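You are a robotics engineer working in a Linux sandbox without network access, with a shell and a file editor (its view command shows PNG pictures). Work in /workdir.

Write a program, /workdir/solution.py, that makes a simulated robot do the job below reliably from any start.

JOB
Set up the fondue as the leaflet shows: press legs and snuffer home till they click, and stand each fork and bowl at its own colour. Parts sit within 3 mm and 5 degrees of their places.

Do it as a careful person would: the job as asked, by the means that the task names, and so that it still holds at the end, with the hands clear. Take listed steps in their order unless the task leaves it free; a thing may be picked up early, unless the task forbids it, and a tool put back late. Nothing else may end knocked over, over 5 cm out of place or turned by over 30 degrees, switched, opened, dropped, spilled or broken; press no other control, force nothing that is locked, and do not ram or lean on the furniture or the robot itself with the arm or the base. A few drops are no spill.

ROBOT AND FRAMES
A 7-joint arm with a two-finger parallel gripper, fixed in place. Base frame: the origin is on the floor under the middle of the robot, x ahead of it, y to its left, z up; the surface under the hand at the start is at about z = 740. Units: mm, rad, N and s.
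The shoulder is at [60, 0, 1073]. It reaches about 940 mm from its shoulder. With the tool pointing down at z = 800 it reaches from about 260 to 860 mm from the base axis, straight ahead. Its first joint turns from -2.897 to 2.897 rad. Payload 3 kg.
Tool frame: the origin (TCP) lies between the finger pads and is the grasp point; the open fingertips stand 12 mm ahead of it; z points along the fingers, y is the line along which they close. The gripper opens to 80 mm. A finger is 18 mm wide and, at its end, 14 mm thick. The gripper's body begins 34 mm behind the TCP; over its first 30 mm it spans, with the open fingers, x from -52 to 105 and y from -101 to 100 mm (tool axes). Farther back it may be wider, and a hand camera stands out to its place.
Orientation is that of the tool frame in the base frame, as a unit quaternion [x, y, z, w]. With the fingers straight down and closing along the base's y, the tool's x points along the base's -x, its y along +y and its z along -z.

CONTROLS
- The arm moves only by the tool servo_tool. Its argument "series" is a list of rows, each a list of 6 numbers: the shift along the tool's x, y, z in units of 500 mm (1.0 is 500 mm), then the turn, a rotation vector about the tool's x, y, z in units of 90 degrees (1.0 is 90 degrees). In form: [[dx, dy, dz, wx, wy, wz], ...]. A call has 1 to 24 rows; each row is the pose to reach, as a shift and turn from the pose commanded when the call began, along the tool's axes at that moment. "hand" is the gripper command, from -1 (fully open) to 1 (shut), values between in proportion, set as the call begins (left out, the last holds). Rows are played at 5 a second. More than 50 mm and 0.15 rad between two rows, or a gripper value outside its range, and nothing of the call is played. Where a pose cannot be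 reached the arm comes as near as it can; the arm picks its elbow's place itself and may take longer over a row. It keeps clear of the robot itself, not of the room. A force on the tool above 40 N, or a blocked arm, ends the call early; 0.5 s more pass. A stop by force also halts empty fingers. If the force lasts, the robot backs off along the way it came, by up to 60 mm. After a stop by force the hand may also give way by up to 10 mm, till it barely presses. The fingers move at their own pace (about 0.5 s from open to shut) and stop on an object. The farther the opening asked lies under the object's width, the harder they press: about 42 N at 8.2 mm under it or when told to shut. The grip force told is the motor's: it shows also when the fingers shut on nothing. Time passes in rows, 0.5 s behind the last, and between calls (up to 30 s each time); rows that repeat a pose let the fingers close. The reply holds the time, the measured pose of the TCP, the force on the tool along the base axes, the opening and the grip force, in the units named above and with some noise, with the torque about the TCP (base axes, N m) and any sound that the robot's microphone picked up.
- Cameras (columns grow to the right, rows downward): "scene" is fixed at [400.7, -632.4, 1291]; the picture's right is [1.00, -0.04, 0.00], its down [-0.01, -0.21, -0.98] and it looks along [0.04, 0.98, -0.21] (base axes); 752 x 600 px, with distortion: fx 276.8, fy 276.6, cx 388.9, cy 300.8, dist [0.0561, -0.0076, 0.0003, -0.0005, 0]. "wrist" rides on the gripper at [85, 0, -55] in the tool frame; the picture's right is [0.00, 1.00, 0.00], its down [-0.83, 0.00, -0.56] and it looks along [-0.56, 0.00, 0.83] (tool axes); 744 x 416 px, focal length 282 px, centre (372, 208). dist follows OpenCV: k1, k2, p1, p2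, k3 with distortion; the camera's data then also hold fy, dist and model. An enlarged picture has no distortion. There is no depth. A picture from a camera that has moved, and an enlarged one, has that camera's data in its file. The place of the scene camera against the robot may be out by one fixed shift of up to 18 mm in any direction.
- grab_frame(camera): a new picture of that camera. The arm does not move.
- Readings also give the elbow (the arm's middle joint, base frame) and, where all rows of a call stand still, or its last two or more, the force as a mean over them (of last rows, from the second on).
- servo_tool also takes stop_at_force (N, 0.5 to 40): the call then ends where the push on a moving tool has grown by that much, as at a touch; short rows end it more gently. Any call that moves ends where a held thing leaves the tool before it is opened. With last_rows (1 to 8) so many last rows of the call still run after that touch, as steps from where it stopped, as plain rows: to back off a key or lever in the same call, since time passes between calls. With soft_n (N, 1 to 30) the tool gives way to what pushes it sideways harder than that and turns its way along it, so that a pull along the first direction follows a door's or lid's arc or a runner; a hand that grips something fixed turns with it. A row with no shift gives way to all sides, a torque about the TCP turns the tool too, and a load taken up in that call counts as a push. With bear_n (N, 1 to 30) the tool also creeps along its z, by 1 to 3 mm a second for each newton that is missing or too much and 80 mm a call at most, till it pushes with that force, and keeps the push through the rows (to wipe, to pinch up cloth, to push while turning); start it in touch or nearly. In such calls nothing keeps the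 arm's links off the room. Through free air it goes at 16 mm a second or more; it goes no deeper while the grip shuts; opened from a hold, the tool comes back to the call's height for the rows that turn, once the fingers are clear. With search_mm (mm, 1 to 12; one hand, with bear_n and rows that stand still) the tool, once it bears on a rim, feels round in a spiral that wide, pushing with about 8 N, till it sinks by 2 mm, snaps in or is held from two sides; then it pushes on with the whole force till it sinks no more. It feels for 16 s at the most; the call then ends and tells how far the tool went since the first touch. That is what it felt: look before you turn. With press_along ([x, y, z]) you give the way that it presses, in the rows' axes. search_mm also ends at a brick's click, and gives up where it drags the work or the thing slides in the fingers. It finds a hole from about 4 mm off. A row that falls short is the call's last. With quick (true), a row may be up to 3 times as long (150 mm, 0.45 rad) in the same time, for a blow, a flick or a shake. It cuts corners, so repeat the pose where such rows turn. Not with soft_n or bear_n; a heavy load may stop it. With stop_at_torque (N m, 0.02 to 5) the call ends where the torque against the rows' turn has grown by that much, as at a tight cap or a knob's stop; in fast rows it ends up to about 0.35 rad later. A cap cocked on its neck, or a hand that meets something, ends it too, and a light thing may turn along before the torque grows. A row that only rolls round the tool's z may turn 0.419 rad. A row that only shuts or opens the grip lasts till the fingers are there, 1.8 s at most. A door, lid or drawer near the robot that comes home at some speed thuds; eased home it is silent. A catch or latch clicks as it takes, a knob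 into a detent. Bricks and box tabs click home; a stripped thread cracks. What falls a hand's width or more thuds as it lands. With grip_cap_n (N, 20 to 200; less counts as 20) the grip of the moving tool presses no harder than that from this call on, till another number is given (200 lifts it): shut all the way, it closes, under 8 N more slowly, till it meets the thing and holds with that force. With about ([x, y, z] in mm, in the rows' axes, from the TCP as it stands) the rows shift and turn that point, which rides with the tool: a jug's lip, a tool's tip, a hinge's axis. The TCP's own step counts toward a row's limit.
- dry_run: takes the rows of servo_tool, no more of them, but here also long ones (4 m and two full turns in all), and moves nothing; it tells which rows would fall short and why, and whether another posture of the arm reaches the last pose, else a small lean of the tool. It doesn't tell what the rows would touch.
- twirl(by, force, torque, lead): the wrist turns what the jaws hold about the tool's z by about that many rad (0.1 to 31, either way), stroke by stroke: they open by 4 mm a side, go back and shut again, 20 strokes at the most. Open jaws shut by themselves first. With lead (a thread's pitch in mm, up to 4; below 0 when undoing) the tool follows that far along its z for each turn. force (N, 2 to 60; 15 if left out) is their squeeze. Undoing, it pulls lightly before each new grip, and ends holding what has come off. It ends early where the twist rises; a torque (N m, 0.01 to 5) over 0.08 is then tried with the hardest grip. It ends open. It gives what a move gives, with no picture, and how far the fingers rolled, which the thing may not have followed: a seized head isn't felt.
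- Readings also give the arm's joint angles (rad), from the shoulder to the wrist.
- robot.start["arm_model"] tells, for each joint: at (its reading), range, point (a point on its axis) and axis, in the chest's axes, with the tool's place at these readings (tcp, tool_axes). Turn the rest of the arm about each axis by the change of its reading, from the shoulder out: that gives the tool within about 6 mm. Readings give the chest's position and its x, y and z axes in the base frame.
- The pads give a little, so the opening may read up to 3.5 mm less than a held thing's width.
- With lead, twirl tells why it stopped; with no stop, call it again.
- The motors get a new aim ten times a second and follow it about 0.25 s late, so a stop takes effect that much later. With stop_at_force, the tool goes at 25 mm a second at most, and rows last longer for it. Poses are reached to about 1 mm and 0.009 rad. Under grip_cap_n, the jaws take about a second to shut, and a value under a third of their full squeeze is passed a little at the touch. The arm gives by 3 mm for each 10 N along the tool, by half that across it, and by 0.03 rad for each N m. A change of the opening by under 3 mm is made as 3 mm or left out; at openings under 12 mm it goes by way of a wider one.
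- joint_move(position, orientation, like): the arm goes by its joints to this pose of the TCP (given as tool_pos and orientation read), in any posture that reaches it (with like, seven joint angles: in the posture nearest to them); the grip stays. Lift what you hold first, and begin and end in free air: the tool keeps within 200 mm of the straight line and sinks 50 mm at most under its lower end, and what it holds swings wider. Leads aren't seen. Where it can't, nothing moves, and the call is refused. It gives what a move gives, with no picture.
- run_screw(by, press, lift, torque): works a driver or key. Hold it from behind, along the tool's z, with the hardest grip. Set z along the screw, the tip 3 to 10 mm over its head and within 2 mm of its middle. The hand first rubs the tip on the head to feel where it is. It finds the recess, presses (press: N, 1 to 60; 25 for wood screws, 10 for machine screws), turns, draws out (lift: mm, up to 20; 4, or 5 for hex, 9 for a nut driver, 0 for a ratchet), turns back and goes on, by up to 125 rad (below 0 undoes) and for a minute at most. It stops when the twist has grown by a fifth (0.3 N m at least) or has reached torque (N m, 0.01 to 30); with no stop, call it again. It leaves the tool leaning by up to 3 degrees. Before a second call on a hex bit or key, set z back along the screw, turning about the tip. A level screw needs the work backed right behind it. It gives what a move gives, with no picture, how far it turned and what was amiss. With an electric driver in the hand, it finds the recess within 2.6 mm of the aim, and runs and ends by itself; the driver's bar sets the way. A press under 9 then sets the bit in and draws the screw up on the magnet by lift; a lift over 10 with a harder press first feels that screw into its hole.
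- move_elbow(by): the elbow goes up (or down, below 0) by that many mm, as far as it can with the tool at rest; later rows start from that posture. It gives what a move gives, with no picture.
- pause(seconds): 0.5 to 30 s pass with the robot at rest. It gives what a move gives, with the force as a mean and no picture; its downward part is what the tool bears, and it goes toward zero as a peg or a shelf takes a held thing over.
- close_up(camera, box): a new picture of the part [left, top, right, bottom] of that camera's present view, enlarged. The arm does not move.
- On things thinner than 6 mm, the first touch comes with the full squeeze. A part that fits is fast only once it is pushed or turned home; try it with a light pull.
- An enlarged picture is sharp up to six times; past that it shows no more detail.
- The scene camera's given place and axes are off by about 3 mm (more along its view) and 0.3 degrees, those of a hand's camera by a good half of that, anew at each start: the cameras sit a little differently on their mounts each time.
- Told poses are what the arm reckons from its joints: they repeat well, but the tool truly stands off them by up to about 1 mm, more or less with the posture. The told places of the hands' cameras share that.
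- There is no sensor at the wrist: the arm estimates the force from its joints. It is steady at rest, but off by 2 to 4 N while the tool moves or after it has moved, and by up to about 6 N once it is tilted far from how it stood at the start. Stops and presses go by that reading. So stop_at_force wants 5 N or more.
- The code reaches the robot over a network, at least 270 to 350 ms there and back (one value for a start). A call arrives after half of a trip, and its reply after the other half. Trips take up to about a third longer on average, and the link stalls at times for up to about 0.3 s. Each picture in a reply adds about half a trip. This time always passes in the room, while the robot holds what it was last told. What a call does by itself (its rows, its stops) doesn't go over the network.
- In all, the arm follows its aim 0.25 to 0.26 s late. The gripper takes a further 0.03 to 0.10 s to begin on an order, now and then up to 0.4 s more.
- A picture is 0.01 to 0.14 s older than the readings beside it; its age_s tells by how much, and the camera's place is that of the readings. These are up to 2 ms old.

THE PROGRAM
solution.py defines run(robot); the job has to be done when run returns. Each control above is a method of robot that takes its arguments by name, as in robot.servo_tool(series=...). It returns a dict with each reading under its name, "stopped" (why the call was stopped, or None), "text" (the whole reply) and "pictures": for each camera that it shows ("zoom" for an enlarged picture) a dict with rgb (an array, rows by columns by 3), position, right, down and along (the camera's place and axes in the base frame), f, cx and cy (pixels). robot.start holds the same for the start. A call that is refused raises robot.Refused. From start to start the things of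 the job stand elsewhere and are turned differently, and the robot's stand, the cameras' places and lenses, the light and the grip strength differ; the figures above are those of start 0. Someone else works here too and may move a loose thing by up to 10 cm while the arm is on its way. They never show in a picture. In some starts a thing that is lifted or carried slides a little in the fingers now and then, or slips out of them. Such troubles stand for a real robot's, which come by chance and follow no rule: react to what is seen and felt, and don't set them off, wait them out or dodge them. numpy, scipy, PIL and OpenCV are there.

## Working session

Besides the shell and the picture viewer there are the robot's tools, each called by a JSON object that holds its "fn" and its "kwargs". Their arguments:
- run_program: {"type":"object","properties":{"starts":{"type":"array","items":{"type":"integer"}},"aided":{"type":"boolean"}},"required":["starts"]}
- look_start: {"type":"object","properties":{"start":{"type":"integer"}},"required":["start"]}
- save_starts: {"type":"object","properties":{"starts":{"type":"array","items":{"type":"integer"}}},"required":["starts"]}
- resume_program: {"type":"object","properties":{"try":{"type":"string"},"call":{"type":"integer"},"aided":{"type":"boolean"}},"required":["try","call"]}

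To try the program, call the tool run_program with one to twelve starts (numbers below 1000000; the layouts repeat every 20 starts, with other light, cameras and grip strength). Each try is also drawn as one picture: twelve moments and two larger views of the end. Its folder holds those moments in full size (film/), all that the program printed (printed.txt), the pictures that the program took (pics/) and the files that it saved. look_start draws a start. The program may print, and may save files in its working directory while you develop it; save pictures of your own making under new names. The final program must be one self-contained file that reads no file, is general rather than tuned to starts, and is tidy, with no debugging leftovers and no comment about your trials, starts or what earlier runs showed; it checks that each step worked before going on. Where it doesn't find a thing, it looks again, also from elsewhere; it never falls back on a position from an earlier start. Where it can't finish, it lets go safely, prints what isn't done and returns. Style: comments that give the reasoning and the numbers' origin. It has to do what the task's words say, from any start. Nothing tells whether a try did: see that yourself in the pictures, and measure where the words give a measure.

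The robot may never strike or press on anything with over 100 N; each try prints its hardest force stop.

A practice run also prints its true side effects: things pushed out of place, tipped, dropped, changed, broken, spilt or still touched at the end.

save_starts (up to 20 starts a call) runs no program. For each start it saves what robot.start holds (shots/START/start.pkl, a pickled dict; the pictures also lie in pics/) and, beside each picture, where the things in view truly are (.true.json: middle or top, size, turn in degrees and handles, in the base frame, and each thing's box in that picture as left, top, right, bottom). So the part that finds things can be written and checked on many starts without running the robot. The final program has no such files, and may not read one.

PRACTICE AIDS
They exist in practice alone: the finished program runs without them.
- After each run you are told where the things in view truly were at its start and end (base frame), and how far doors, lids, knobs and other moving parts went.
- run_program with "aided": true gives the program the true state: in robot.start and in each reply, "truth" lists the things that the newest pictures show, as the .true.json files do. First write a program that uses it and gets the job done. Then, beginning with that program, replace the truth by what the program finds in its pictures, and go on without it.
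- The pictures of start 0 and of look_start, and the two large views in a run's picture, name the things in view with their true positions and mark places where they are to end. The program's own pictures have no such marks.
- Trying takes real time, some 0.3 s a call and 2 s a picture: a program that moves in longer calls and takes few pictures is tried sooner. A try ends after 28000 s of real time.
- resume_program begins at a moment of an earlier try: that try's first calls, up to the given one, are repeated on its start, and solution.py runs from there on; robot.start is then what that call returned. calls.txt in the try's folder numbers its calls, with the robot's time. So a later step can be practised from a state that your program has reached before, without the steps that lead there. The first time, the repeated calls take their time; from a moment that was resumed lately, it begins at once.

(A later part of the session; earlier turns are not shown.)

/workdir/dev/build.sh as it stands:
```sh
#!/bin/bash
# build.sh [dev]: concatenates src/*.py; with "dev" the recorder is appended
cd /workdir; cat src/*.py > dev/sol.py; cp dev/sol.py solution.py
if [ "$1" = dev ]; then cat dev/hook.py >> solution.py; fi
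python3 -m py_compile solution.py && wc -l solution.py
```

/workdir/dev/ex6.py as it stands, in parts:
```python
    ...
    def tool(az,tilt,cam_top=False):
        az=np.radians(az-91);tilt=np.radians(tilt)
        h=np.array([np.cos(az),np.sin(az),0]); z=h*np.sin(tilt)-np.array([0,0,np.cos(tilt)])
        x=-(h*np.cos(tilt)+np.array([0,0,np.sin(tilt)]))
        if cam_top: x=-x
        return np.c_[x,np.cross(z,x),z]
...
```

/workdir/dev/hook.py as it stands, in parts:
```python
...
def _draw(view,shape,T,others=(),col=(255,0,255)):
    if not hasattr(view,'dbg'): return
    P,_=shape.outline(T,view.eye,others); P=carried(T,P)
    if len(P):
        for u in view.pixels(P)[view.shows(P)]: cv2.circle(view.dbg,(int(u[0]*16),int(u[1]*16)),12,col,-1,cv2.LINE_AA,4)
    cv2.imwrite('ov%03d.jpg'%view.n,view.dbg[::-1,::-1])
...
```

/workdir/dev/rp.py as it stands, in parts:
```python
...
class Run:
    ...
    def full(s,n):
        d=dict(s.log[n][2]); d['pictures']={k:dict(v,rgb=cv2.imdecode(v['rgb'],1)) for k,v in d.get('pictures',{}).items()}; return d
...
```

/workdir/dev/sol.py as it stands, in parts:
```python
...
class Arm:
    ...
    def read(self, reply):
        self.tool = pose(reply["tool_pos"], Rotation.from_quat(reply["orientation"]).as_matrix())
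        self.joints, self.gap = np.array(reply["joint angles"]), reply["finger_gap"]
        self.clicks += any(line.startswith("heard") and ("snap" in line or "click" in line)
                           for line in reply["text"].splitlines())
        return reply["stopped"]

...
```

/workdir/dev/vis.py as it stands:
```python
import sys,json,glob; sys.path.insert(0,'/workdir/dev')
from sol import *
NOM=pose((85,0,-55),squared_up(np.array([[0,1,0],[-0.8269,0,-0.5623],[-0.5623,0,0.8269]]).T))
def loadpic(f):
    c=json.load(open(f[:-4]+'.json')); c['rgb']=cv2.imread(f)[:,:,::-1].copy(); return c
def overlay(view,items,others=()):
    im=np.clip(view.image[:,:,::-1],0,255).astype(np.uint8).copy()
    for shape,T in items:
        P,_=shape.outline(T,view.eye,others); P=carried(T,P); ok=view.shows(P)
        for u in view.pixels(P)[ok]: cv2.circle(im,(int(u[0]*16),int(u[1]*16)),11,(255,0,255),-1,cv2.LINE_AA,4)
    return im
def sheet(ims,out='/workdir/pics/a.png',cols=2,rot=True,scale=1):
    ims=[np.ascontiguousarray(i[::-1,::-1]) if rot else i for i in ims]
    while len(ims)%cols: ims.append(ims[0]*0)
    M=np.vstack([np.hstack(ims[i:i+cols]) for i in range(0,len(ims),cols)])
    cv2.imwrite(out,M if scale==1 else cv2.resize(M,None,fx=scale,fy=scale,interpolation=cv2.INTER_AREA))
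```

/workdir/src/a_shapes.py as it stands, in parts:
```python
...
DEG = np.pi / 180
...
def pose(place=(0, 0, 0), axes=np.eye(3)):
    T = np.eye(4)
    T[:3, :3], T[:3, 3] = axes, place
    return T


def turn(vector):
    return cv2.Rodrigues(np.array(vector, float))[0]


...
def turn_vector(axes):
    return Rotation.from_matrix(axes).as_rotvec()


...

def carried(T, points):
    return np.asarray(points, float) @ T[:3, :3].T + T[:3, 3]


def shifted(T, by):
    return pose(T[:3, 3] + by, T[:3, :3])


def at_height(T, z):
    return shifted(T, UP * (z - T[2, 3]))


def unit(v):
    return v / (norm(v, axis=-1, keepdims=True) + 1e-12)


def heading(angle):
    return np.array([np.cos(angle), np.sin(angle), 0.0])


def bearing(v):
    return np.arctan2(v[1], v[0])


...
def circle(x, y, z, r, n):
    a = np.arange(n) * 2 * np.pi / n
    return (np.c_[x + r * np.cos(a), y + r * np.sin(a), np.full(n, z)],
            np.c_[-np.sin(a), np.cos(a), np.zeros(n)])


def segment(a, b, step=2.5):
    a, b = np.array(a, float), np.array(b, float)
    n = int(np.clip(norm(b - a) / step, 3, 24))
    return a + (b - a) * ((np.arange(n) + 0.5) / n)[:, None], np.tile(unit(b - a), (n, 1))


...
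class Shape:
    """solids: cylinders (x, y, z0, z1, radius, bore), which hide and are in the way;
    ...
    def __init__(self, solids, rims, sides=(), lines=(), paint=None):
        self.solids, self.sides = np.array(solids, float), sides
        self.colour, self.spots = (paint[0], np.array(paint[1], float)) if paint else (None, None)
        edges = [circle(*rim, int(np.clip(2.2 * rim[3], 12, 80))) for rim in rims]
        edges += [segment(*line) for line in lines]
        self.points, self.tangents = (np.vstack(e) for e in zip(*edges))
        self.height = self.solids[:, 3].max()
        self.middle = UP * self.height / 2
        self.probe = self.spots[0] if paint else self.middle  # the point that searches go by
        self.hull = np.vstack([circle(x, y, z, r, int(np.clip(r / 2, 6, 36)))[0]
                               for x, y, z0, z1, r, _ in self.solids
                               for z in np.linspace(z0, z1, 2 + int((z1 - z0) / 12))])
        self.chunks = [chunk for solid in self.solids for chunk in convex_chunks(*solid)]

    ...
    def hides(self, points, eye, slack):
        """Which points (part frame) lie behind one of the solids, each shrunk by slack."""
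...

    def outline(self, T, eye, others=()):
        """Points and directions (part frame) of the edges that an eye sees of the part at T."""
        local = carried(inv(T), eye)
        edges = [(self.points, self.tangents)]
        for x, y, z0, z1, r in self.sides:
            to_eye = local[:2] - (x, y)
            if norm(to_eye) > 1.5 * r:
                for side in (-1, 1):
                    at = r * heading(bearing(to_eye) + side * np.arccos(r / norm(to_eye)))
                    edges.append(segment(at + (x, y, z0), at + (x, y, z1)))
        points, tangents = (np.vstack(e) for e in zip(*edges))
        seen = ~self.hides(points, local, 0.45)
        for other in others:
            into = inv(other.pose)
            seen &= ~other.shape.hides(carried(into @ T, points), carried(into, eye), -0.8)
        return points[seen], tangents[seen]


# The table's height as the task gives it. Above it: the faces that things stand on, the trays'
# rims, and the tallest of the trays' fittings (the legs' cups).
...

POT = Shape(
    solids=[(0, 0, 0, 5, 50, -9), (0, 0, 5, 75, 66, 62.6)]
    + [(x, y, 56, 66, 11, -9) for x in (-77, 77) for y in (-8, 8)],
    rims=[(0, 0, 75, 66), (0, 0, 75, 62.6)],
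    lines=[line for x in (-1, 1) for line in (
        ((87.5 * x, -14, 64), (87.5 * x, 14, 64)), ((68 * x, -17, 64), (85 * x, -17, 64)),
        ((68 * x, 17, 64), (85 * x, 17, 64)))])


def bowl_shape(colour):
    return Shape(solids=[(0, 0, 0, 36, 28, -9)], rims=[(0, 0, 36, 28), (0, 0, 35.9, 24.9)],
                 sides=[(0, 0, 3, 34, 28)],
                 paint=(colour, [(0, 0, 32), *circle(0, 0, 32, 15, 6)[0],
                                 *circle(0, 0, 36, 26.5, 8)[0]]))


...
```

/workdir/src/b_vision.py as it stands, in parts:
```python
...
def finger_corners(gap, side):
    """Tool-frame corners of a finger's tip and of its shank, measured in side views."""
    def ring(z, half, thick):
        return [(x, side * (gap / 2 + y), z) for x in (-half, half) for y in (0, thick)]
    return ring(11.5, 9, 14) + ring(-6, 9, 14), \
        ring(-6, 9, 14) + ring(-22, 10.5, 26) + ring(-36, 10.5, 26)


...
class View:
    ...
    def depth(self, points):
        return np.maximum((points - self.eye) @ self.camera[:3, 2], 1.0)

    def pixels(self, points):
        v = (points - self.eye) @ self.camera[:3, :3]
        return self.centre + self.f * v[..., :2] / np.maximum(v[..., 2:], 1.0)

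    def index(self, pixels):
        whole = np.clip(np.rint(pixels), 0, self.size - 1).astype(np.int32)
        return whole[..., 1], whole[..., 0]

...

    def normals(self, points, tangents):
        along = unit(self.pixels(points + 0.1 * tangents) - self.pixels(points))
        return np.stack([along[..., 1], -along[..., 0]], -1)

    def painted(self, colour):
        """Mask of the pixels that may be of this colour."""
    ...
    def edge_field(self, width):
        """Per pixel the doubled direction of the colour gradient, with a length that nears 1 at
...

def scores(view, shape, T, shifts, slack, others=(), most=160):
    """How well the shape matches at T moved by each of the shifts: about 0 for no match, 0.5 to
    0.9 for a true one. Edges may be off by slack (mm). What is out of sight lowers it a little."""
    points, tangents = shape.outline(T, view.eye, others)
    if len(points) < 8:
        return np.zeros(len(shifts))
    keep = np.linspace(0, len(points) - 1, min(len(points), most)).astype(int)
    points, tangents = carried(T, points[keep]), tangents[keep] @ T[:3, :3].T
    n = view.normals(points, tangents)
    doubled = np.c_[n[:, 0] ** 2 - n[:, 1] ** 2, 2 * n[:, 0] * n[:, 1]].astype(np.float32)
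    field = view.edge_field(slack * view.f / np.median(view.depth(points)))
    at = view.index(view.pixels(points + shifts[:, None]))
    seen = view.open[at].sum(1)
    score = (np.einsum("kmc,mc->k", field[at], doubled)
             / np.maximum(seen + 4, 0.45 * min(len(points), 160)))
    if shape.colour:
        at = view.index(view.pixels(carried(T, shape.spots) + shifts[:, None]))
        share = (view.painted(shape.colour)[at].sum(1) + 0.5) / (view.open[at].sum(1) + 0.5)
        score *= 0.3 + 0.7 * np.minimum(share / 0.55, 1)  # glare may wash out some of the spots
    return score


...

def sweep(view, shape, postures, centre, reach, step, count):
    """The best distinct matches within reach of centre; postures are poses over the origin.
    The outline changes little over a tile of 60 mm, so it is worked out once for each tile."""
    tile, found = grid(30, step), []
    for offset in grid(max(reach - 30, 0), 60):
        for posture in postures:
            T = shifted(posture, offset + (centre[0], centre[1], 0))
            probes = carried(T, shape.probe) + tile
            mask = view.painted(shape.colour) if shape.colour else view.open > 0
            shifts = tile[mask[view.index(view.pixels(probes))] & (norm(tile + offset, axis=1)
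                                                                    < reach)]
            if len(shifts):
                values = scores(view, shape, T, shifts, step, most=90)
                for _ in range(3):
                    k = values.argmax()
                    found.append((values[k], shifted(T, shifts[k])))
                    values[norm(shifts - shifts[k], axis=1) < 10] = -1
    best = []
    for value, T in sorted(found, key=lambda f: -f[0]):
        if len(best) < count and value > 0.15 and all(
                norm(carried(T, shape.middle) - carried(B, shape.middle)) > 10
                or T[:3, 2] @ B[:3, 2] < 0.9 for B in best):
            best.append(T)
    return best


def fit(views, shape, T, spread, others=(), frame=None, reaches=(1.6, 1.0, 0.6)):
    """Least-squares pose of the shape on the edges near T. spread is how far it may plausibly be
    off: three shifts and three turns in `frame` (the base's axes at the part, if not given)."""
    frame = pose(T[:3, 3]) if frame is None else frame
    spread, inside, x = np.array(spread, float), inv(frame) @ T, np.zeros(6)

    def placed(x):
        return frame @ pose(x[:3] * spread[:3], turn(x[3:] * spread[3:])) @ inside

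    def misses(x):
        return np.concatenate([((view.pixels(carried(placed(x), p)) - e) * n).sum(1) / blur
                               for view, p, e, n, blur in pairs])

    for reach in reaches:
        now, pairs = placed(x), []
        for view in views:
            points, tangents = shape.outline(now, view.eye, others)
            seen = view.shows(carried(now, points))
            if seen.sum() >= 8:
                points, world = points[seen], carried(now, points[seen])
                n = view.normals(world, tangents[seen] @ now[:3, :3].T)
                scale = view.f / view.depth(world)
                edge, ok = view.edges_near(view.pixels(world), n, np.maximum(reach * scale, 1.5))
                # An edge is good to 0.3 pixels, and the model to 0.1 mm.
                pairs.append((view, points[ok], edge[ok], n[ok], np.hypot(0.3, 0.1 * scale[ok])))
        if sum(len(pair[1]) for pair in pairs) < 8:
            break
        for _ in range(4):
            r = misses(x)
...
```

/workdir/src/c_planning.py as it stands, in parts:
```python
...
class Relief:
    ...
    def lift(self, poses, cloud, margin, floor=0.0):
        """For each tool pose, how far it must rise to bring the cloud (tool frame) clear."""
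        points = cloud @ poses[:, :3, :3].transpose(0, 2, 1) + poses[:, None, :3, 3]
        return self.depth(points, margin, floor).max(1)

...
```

View /tmp/m.png

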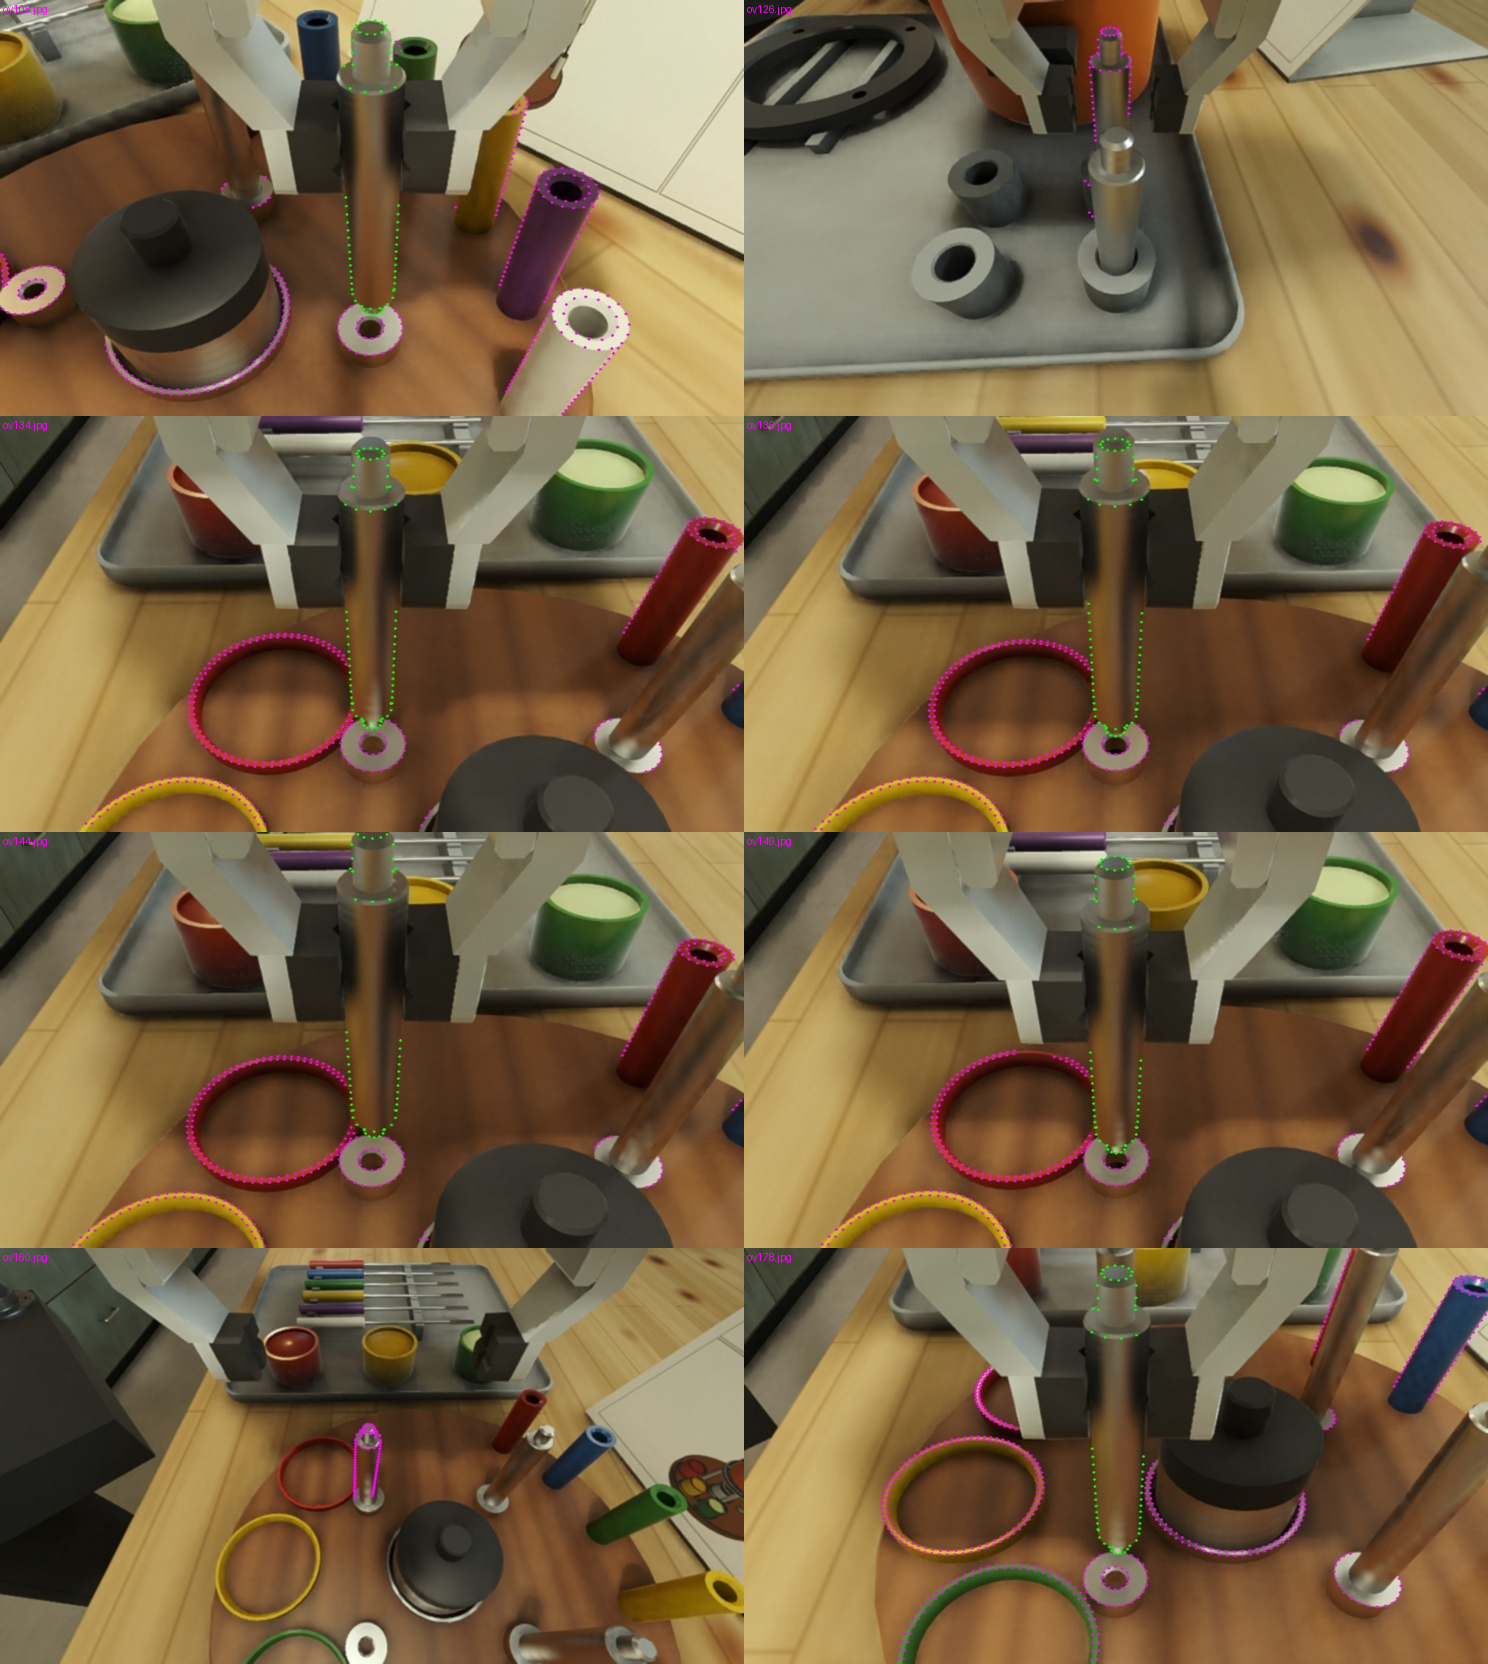

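```bash
cd /workdir && cp -r src /tmp/src_v012 && python3 - <<'E'
import re
def sub(f,a,b,n=1):
    s=open(f).read(); assert a in s,(f,a); open(f,'w').write(s.replace(a,b) if n==0 else s.replace(a,b,n))
A='src/a_shapes.py'
sub(A,'''def carried(T, points):
    return np.asarray(points, float) @ T[:3, :3].T + T[:3, 3]
''','''def carried(T, points):
    """The points moved by a pose, or by each of a stack of poses."""
    place = T[:3, 3] if T.ndim == 2 else T[:, None, :3, 3]
    return np.asarray(points, float) @ np.swapaxes(T[..., :3, :3], -1, -2) + place


def stacked(places, turn_vectors=None):
    T = np.tile(np.eye(4), (len(places), 1, 1))
    T[:, :3, 3] = places
    if turn_vectors is not None:
        T[:, :3, :3] = Rotation.from_rotvec(turn_vectors).as_matrix()
    return T
''')
sub(A,'''    a = np.arange(n) * 2 * np.pi / n
    return (np.c_[x + r * np.cos(a), y + r * np.sin(a), np.full(n, z)],
            np.c_[-np.sin(a), np.cos(a), np.zeros(n)])


def segment(a, b, step=2.5):
    a, b = np.array(a, float), np.array(b, float)
    n = int(np.clip(norm(b - a) / step, 3, 24))
    return a + (b - a) * ((np.arange(n) + 0.5) / n)[:, None], np.tile(unit(b - a), (n, 1))
''','''    """Points, and the steps from each to the next."""
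    a = np.arange(n) * 2 * np.pi / n
    return (np.c_[x + r * np.cos(a), y + r * np.sin(a), np.full(n, z)],
            np.c_[-np.sin(a), np.cos(a), np.zeros(n)] * 2 * np.pi * r / n)


def segment(a, b, step=0.7):
    a, b = np.array(a, float), np.array(b, float)
    n = int(np.ceil(norm(b - a) / step))
    return a + (b - a) * ((np.arange(n) + 0.5) / n)[:, None], np.tile((b - a) / n, (n, 1))
''')
sub(A,'''        edges = [circle(*rim, int(np.clip(2.2 * rim[3], 12, 80))) for rim in rims]
        edges += [segment(*line) for line in lines]
        self.points, self.tangents =''','''        edges = [circle(*rim, int(9 * rim[3])) for rim in rims]
        edges += [segment(*line) for line in lines]
        self.points, self.steps =''')
s=open(A).read(); i=s.index('    def outline(self'); j=s.index('# The table\'s height')
s=s[:i]+'''    def outline(self, T, view, others=(), most=1500):
        """Points and directions (part frame) of the edges that the view sees of the part at T,
        evenly spread over the picture and 2 pixels apart at the least."""
        eye = carried(inv(T), view.eye)
        edges = [(self.points, self.steps)]
        for x, y, z0, z1, r in self.sides:
            to_eye = eye[:2] - (x, y)
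            if norm(to_eye) > 1.5 * r:
                for side in (-1, 1):
                    at = r * heading(bearing(to_eye) + side * np.arccos(r / norm(to_eye)))
                    edges.append(segment(at + (x, y, z0), at + (x, y, z1)))
        points, steps = (np.vstack(e) for e in zip(*edges))
        rays = points - eye
        along = np.cumsum(view.f * norm(np.cross(steps, rays), axis=1) / (rays ** 2).sum(1))
        keep = np.unique(along // max(2, along[-1] / most), return_index=True)[1]
        points, steps = points[keep], steps[keep]
        seen = ~self.hides(points, eye, 0.45)
        for other in others:
            into = inv(other.pose)
            seen &= ~other.shape.hides(carried(into @ T, points), carried(into, view.eye), -0.8)
        return points[seen], steps[seen]


'''+s[j:]
i=s.index('POT = Shape('); j=s.index('def bowl_shape')
s=s[:i]+'''POT = Shape(
    solids=[(0, 0, 0, 5, 50, -9), (0, 0, 5, 9, 62.6, -9), (0, 0, 9, 75, 66, 62.6)]
    + [(x, y, 57, 65, 11, -9) for x in (-77, 77) for y in (-8, 8)],
    rims=[(0, 0, 75, 66), (0, 0, 75, 62.6)],
    lines=[((88 * x, -17.7, z), (88 * x, 17.7, z)) for x in (-1, 1) for z in (57, 65)]
    + [((67 * x, y, z), (88 * x, y, z)) for x in (-1, 1) for y in (-17.7, 17.7) for z in (57, 65)])


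'''+s[j:]
open(A,'w').write(s)

B='src/b_vision.py'
sub(B,'''    def ring(z, half, thick):
        return [(x, side * (gap / 2 + y), z) for x in (-half, half) for y in (0, thick)]
    return ring(11.5, 9, 14) + ring(-6, 9, 14), \\
        ring(-6, 9, 14) + ring(-22, 10.5, 26) + ring(-36, 10.5, 26)
''','''    def ring(z, half, *faces):
        return [(x, side * (gap / 2 + y), z) for x in (-half, half) for y in faces]
    return (ring(11.5, 9, 0, 14) + ring(-6, 9, 0, 14),
            ring(-6, 9, 7, 14) + ring(-22, 10.5, 13, 26) + ring(-36, 10.5, 13, 26))
''')
sub(B,'''    def pixels(self, points):
        v = (points - self.eye) @ self.camera[:3, :3]
''','''    def pixels(self, points, moves=np.eye(4)):
        v = carried(inv(self.camera) @ moves, points)
''')
s=open(B).read(); i=s.index('def scores('); j=s.index('def sweep(')
s=s[:i]+'''def scores(view, shape, T, moves, slack, others=(), most=240):
    """How well the shape matches at T moved by each of the moves: about 0 for no match, 0.5 to
    0.9 for a true one. Edges may be off by slack (mm). What is out of sight lowers it a little."""
    points, steps = shape.outline(T, view, others, most)
    if len(points) < 8:
        return np.zeros(len(moves))
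    points = carried(T, points)
    n = view.normals(points, steps @ T[:3, :3].T)
    doubled = np.c_[n[:, 0] ** 2 - n[:, 1] ** 2, 2 * n[:, 0] * n[:, 1]].astype(np.float32)
    field = view.edge_field(slack * view.f / np.median(view.depth(points)))
    at = view.index(view.pixels(points, moves))
    score = (np.einsum("kmc,mc->k", field[at], doubled)
             / np.maximum(view.open[at].sum(1) + 4, 0.45 * min(len(points), 160)))
    if shape.colour:
        at = view.index(view.pixels(carried(T, shape.spots), moves))
        share = (view.painted(shape.colour)[at].sum(1) + 0.5) / (view.open[at].sum(1) + 0.5)
        score *= 0.3 + 0.7 * np.minimum(share / 0.55, 1)  # glare may wash out some of the spots
    return score


def score(view, shape, T, others=()):
    return scores(view, shape, T, np.eye(4)[None], 0.3, others, 1500)[0]


def grid(reach, step):
    """Level shifts."""
    a = np.arange(-np.ceil(reach / step), np.ceil(reach / step) + 0.5) * step
    return np.array([(x, y, 0) for x in a for y in a])


'''+s[j:]
s=s.replace('values = scores(view, shape, T, shifts, step, most=90)','values = scores(view, shape, T, stacked(shifts), step, most=130)')
i=s.index('def fit(')
s=s[:i]+'''def match(views, shape, T, spread, others, frame):
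    """The pose near T that matches the views best. spread is how far it may plausibly be off:
    three shifts and three turns in `frame`. Poses are scattered that widely, then ever more
    closely round the best so far; a plain fit would settle on the first shadow or highlight."""
    spread, random, x = np.array(spread, float), np.random.default_rng(0), np.zeros((1, 6))
    hull = carried(inv(frame) @ T, shape.hull[::5])

    def moves(x):
        return frame @ stacked(x[:, :3] * spread[:3], x[:, 3:] * spread[3:]) @ inv(frame)

    stray = max(norm(carried(inv(frame) @ move @ frame, hull) - hull, axis=1).mean()
                for move in moves(np.eye(6)))
    for width in (1.2, 0.6, 0.3, 0.15, 0.08):
        x = np.vstack([x, *(x + width * random.normal(size=(1800 // len(x), *x.shape)))])
        values = np.mean([scores(view, shape, T, moves(x), 0.4 * width * stray, others)
                          for view in views], 0) - 0.003 * (x ** 2).sum(1)
        best = []
        for _ in range(12):
            best.append(x[values.argmax()])
            values[norm(x - best[-1], axis=1) < 1.2 * width] = -np.inf
        x = np.array(best)
    return fit(views, shape, moves(x[:1])[0] @ T, spread, others, frame, (0.8, 0.5))


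'''+s[i:]
s=s.replace('''def fit(views, shape, T, spread, others=(), frame=None, reaches=(1.6, 1.0, 0.6)):
    """Least-squares pose of the shape on the edges near T. spread is how far it may plausibly be
    off: three shifts and three turns in `frame` (the base's axes at the part, if not given)."""
    frame = pose(T[:3, 3]) if frame is None else frame
''','''def fit(views, shape, T, spread, others, frame, reaches):
    """Least-squares pose of the shape on the edges within each of the reaches (mm) in turn."""
''')
s=s.replace('points, tangents = shape.outline(now, view.eye, others)','points, steps = shape.outline(now, view, others)').replace('view.normals(world, tangents[seen] @','view.normals(world, steps[seen] @')
s=s.replace('''    def normals(self, points, tangents):
        along = unit(self.pixels(points + 0.1 * tangents) - self.pixels(points))''','''    def normals(self, points, steps):
        along = unit(self.pixels(points + 0.1 * steps) - self.pixels(points))''')
open(B,'w').write(s)
sub('src/c_planning.py','''        points = cloud @ poses[:, :3, :3].transpose(0, 2, 1) + poses[:, None, :3, 3]
        return self.depth(points, margin, floor).max(1)''','''        return self.depth(carried(poses, cloud), margin, floor).max(1)''')
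E
dev/build.sh; cat > dev/t4.py <<'E'
from rp import *
import re
r=Run(12)
# nominal in-hand poses
def held(part,grip=0):
    return inv(part.grips[grip].tool)
P=r.P
pot_held=inv(r.view(224).tool)@r.B@pose((260,67.5,3.9))
cases=[(31,P[0],held(P[0])),(52,P[1],held(P[1]))]+[(n,P[2],held(P[2])) for n in (80,108,134,136,144,149,178,183)]+[(205,P[6],inv(r.view(198).tool)@r.B@pose((253,-100.2,12))),(232,P[7],pot_held),(237,P[7],pot_held)]
ims=[]
for n,p,h in cases:
    v=r.view(n); T=v.tool@h; t=time.time(); out=[]
    for sp in ((1,.4,1,.01,.015,.01),(3,.5,4,.03,.07,.04)):
        M=match([v],p.shape,T,sp,(),v.tool); D=inv(v.tool)@M@inv(h)
        out.append('%.2f %s %s foot %s'%(score(v,p.shape,M),D[:3,3].round(1),(turn_vector(D[:3,:3])/DEG).round(1),((inv(v.tool)@M)[:3,3]-h[:3,3]).round(1)))
    print(n,p.name,'%.2f'%score(v,p.shape,T),' | '.join(out),'%.1fs'%(time.time()-t))
    ims.append(overlay(v,[(p.shape,M)]))
sheet([ims[i] for i in (2,4,5,6,10,11)],'/tmp/a.png',2)
E
cd dev; sed -i 's/shape.outline(T,view.eye,others)/shape.outline(T,view,others,400)/' vis.py hook.py; python3 t4.py
```

```text
1462 solution.py
31 burner 0.26 0.54 [-0.4 -0.2 -0.4] [ 0.1 -0.3  0.2] foot [-0.6 -0.2 -0.4] | 0.54 [-0.4 -0.2 -0.4] [ 0.1 -0.3  0.5] foot [-0.6 -0.2 -0.4] 0.4s
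52 snuffer 0.47 0.79 [-0.5 -0.2 -0. ] [-0.   0.1  0.9] foot [-0.4 -0.2 -0. ] | 0.78 [-0.5 -0.2 -0. ] [ 0.   0.1 -1.9] foot [-0.4 -0.2 -0. ] 0.3s
80 leg 1 0.48 0.71 [-0.4 -0.2  1.6] [-0.2 -0.4 -0.4] foot [-0.8  0.   1.6] | 0.71 [-0.4 -0.2  1.5] [-0.2 -0.4  0.4] foot [-0.8  0.   1.5] 0.3s
108 leg 1 0.43 0.66 [-0.4 -0.3  0.4] [ 0.  -0.6 -0.6] foot [-1.1 -0.3  0.4] | 0.66 [-0.4 -0.3  0.5] [-0.  -0.6  2.6] foot [-1.1 -0.3  0.5] 0.3s
134 leg 1 0.24 0.46 [-1.3 -0.3  1.1] [-0.  -0.5  0.2] foot [-1.9 -0.2  1.1] | 0.54 [-4.9 -0.2  3. ] [-0.3  1.9 -3.4] foot [-2.8  0.   2.9] 0.3s
136 leg 1 0.28 0.57 [-0.9 -0.2  0.8] [ 0.  -0.7  0.1] foot [-1.7 -0.3  0.8] | 0.56 [-0.8 -0.2  0.8] [ 0.  -0.8  0.1] foot [-1.7 -0.3  0.8] 0.3s
144 leg 1 0.19 0.52 [-3.3 -0.2 -1. ] [-0.1 -0.3  0.2] foot [-3.6 -0.  -1. ] | 0.53 [-3.2 -0.2 -1.1] [-0.1 -0.3 -0.2] foot [-3.5 -0.  -1.1] 0.3s
149 leg 1 0.18 0.54 [-1.  -0.2 -1.9] [-0.2 -1.9  0.3] foot [-3.1 -0.1 -1.9] | 0.55 [-1.  -0.2 -1.9] [-0.2 -2.   2.3] foot [-3.2 -0.1 -1.9] 0.3s
178 leg 1 0.46 0.68 [-1.4 -0.2  0.4] [ 0.  -0.9  0.3] foot [-2.5 -0.2  0.4] | 0.67 [-1.3 -0.2  0.3] [-0.  -1.   0.4] foot [-2.4 -0.2  0.3] 0.3s
183 leg 1 0.47 0.70 [-1.5 -0.3  0.4] [-0.1 -0.9  0.3] foot [-2.5 -0.2  0.4] | 0.72 [-4.3 -0.2  1.7] [0.  1.  0.1] foot [-3.1 -0.2  1.7] 0.4s
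205 ring 0.21 0.76 [ 0.6 -1.4 -0.7] [-0.4 -0.1  0.1] foot [ 0.5 -1.3 -1.2] | 0.76 [ 0.6 -1.4 -0.7] [-0.4 -0.1  0.1] foot [ 0.5 -1.3 -1.2] 0.3s
232 pot 0.14 0.80 [-2.6  0.2 -0.1] [ 2.8 -0.5  0.6] foot [-3.8 -3.3  2.9] | 0.81 [-2.6  0.  -0. ] [ 3.1 -0.3  0.7] foot [-3.6 -3.8  3.3] 0.4s
237 pot 0.17 0.50 [ 0.2  0.6 -0.7] [-0.2 -0.5  1.3] foot [-1.9  0.8 -0.8] | 0.82 [-2.6  0.1 -0. ] [ 3.1 -0.3  0.7] foot [-3.6 -3.8  3.3] 0.4s
```

View /tmp/a.png

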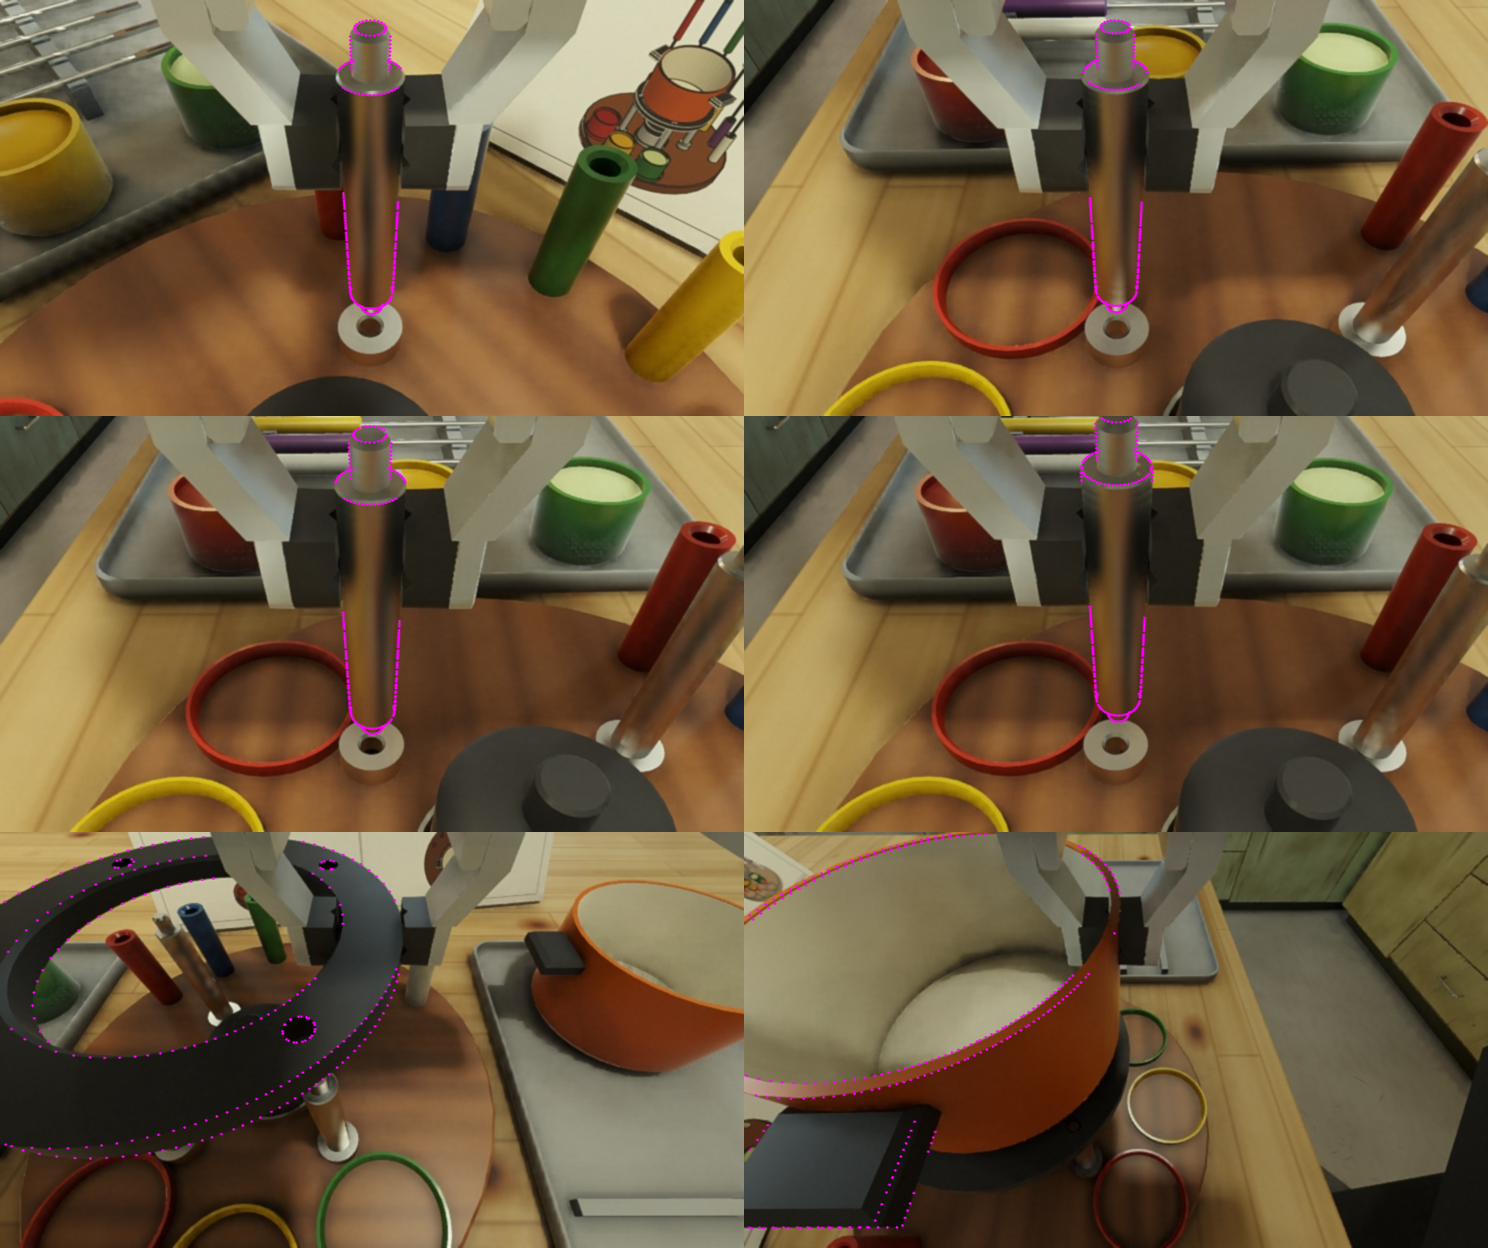

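```bash
cd /workdir/dev && cat > t5.py <<'E'
from rp import *
r=Run(12); T=r.B@pose((260,67.5,3.9))
def tri(*obs):
    A=np.zeros((3,3));b=np.zeros(3);L=[]
    for n,X,Y in obs:
        v=r.view(n); u=np.array([(1487-X-.5)/2,(831-Y-.5)/2]); d=unit(v.camera[:3,:3]@np.r_[(u-v.centre)/v.f,1]); M=np.eye(3)-np.outer(d,d); A+=M;b+=M@v.eye;L.append((M,v.eye))
    p=np.linalg.solve(A,b); print(carried(inv(T),p),[round(norm(M@(p-e)),2) for M,e in L])
tri((205,1086,273),(224,250,822)); tri((205,1050,201),(217,328,800)); tri((205,1090,284),(224,292,822),(217,521,797)); tri((205,1167,272),(224,352,560))
E
python3 t5.py
```

```text
[-87.45 -16.13  60.67] [np.float64(0.23), np.float64(0.23)]
[-88.13  19.11  61.78] [np.float64(0.58), np.float64(0.58)]
[-87.29 -19.23  59.56] [np.float64(0.54), np.float64(0.36), np.float64(0.71)]
[-62.48 -16.75  61.6 ] [np.float64(0.33), np.float64(0.33)]
```

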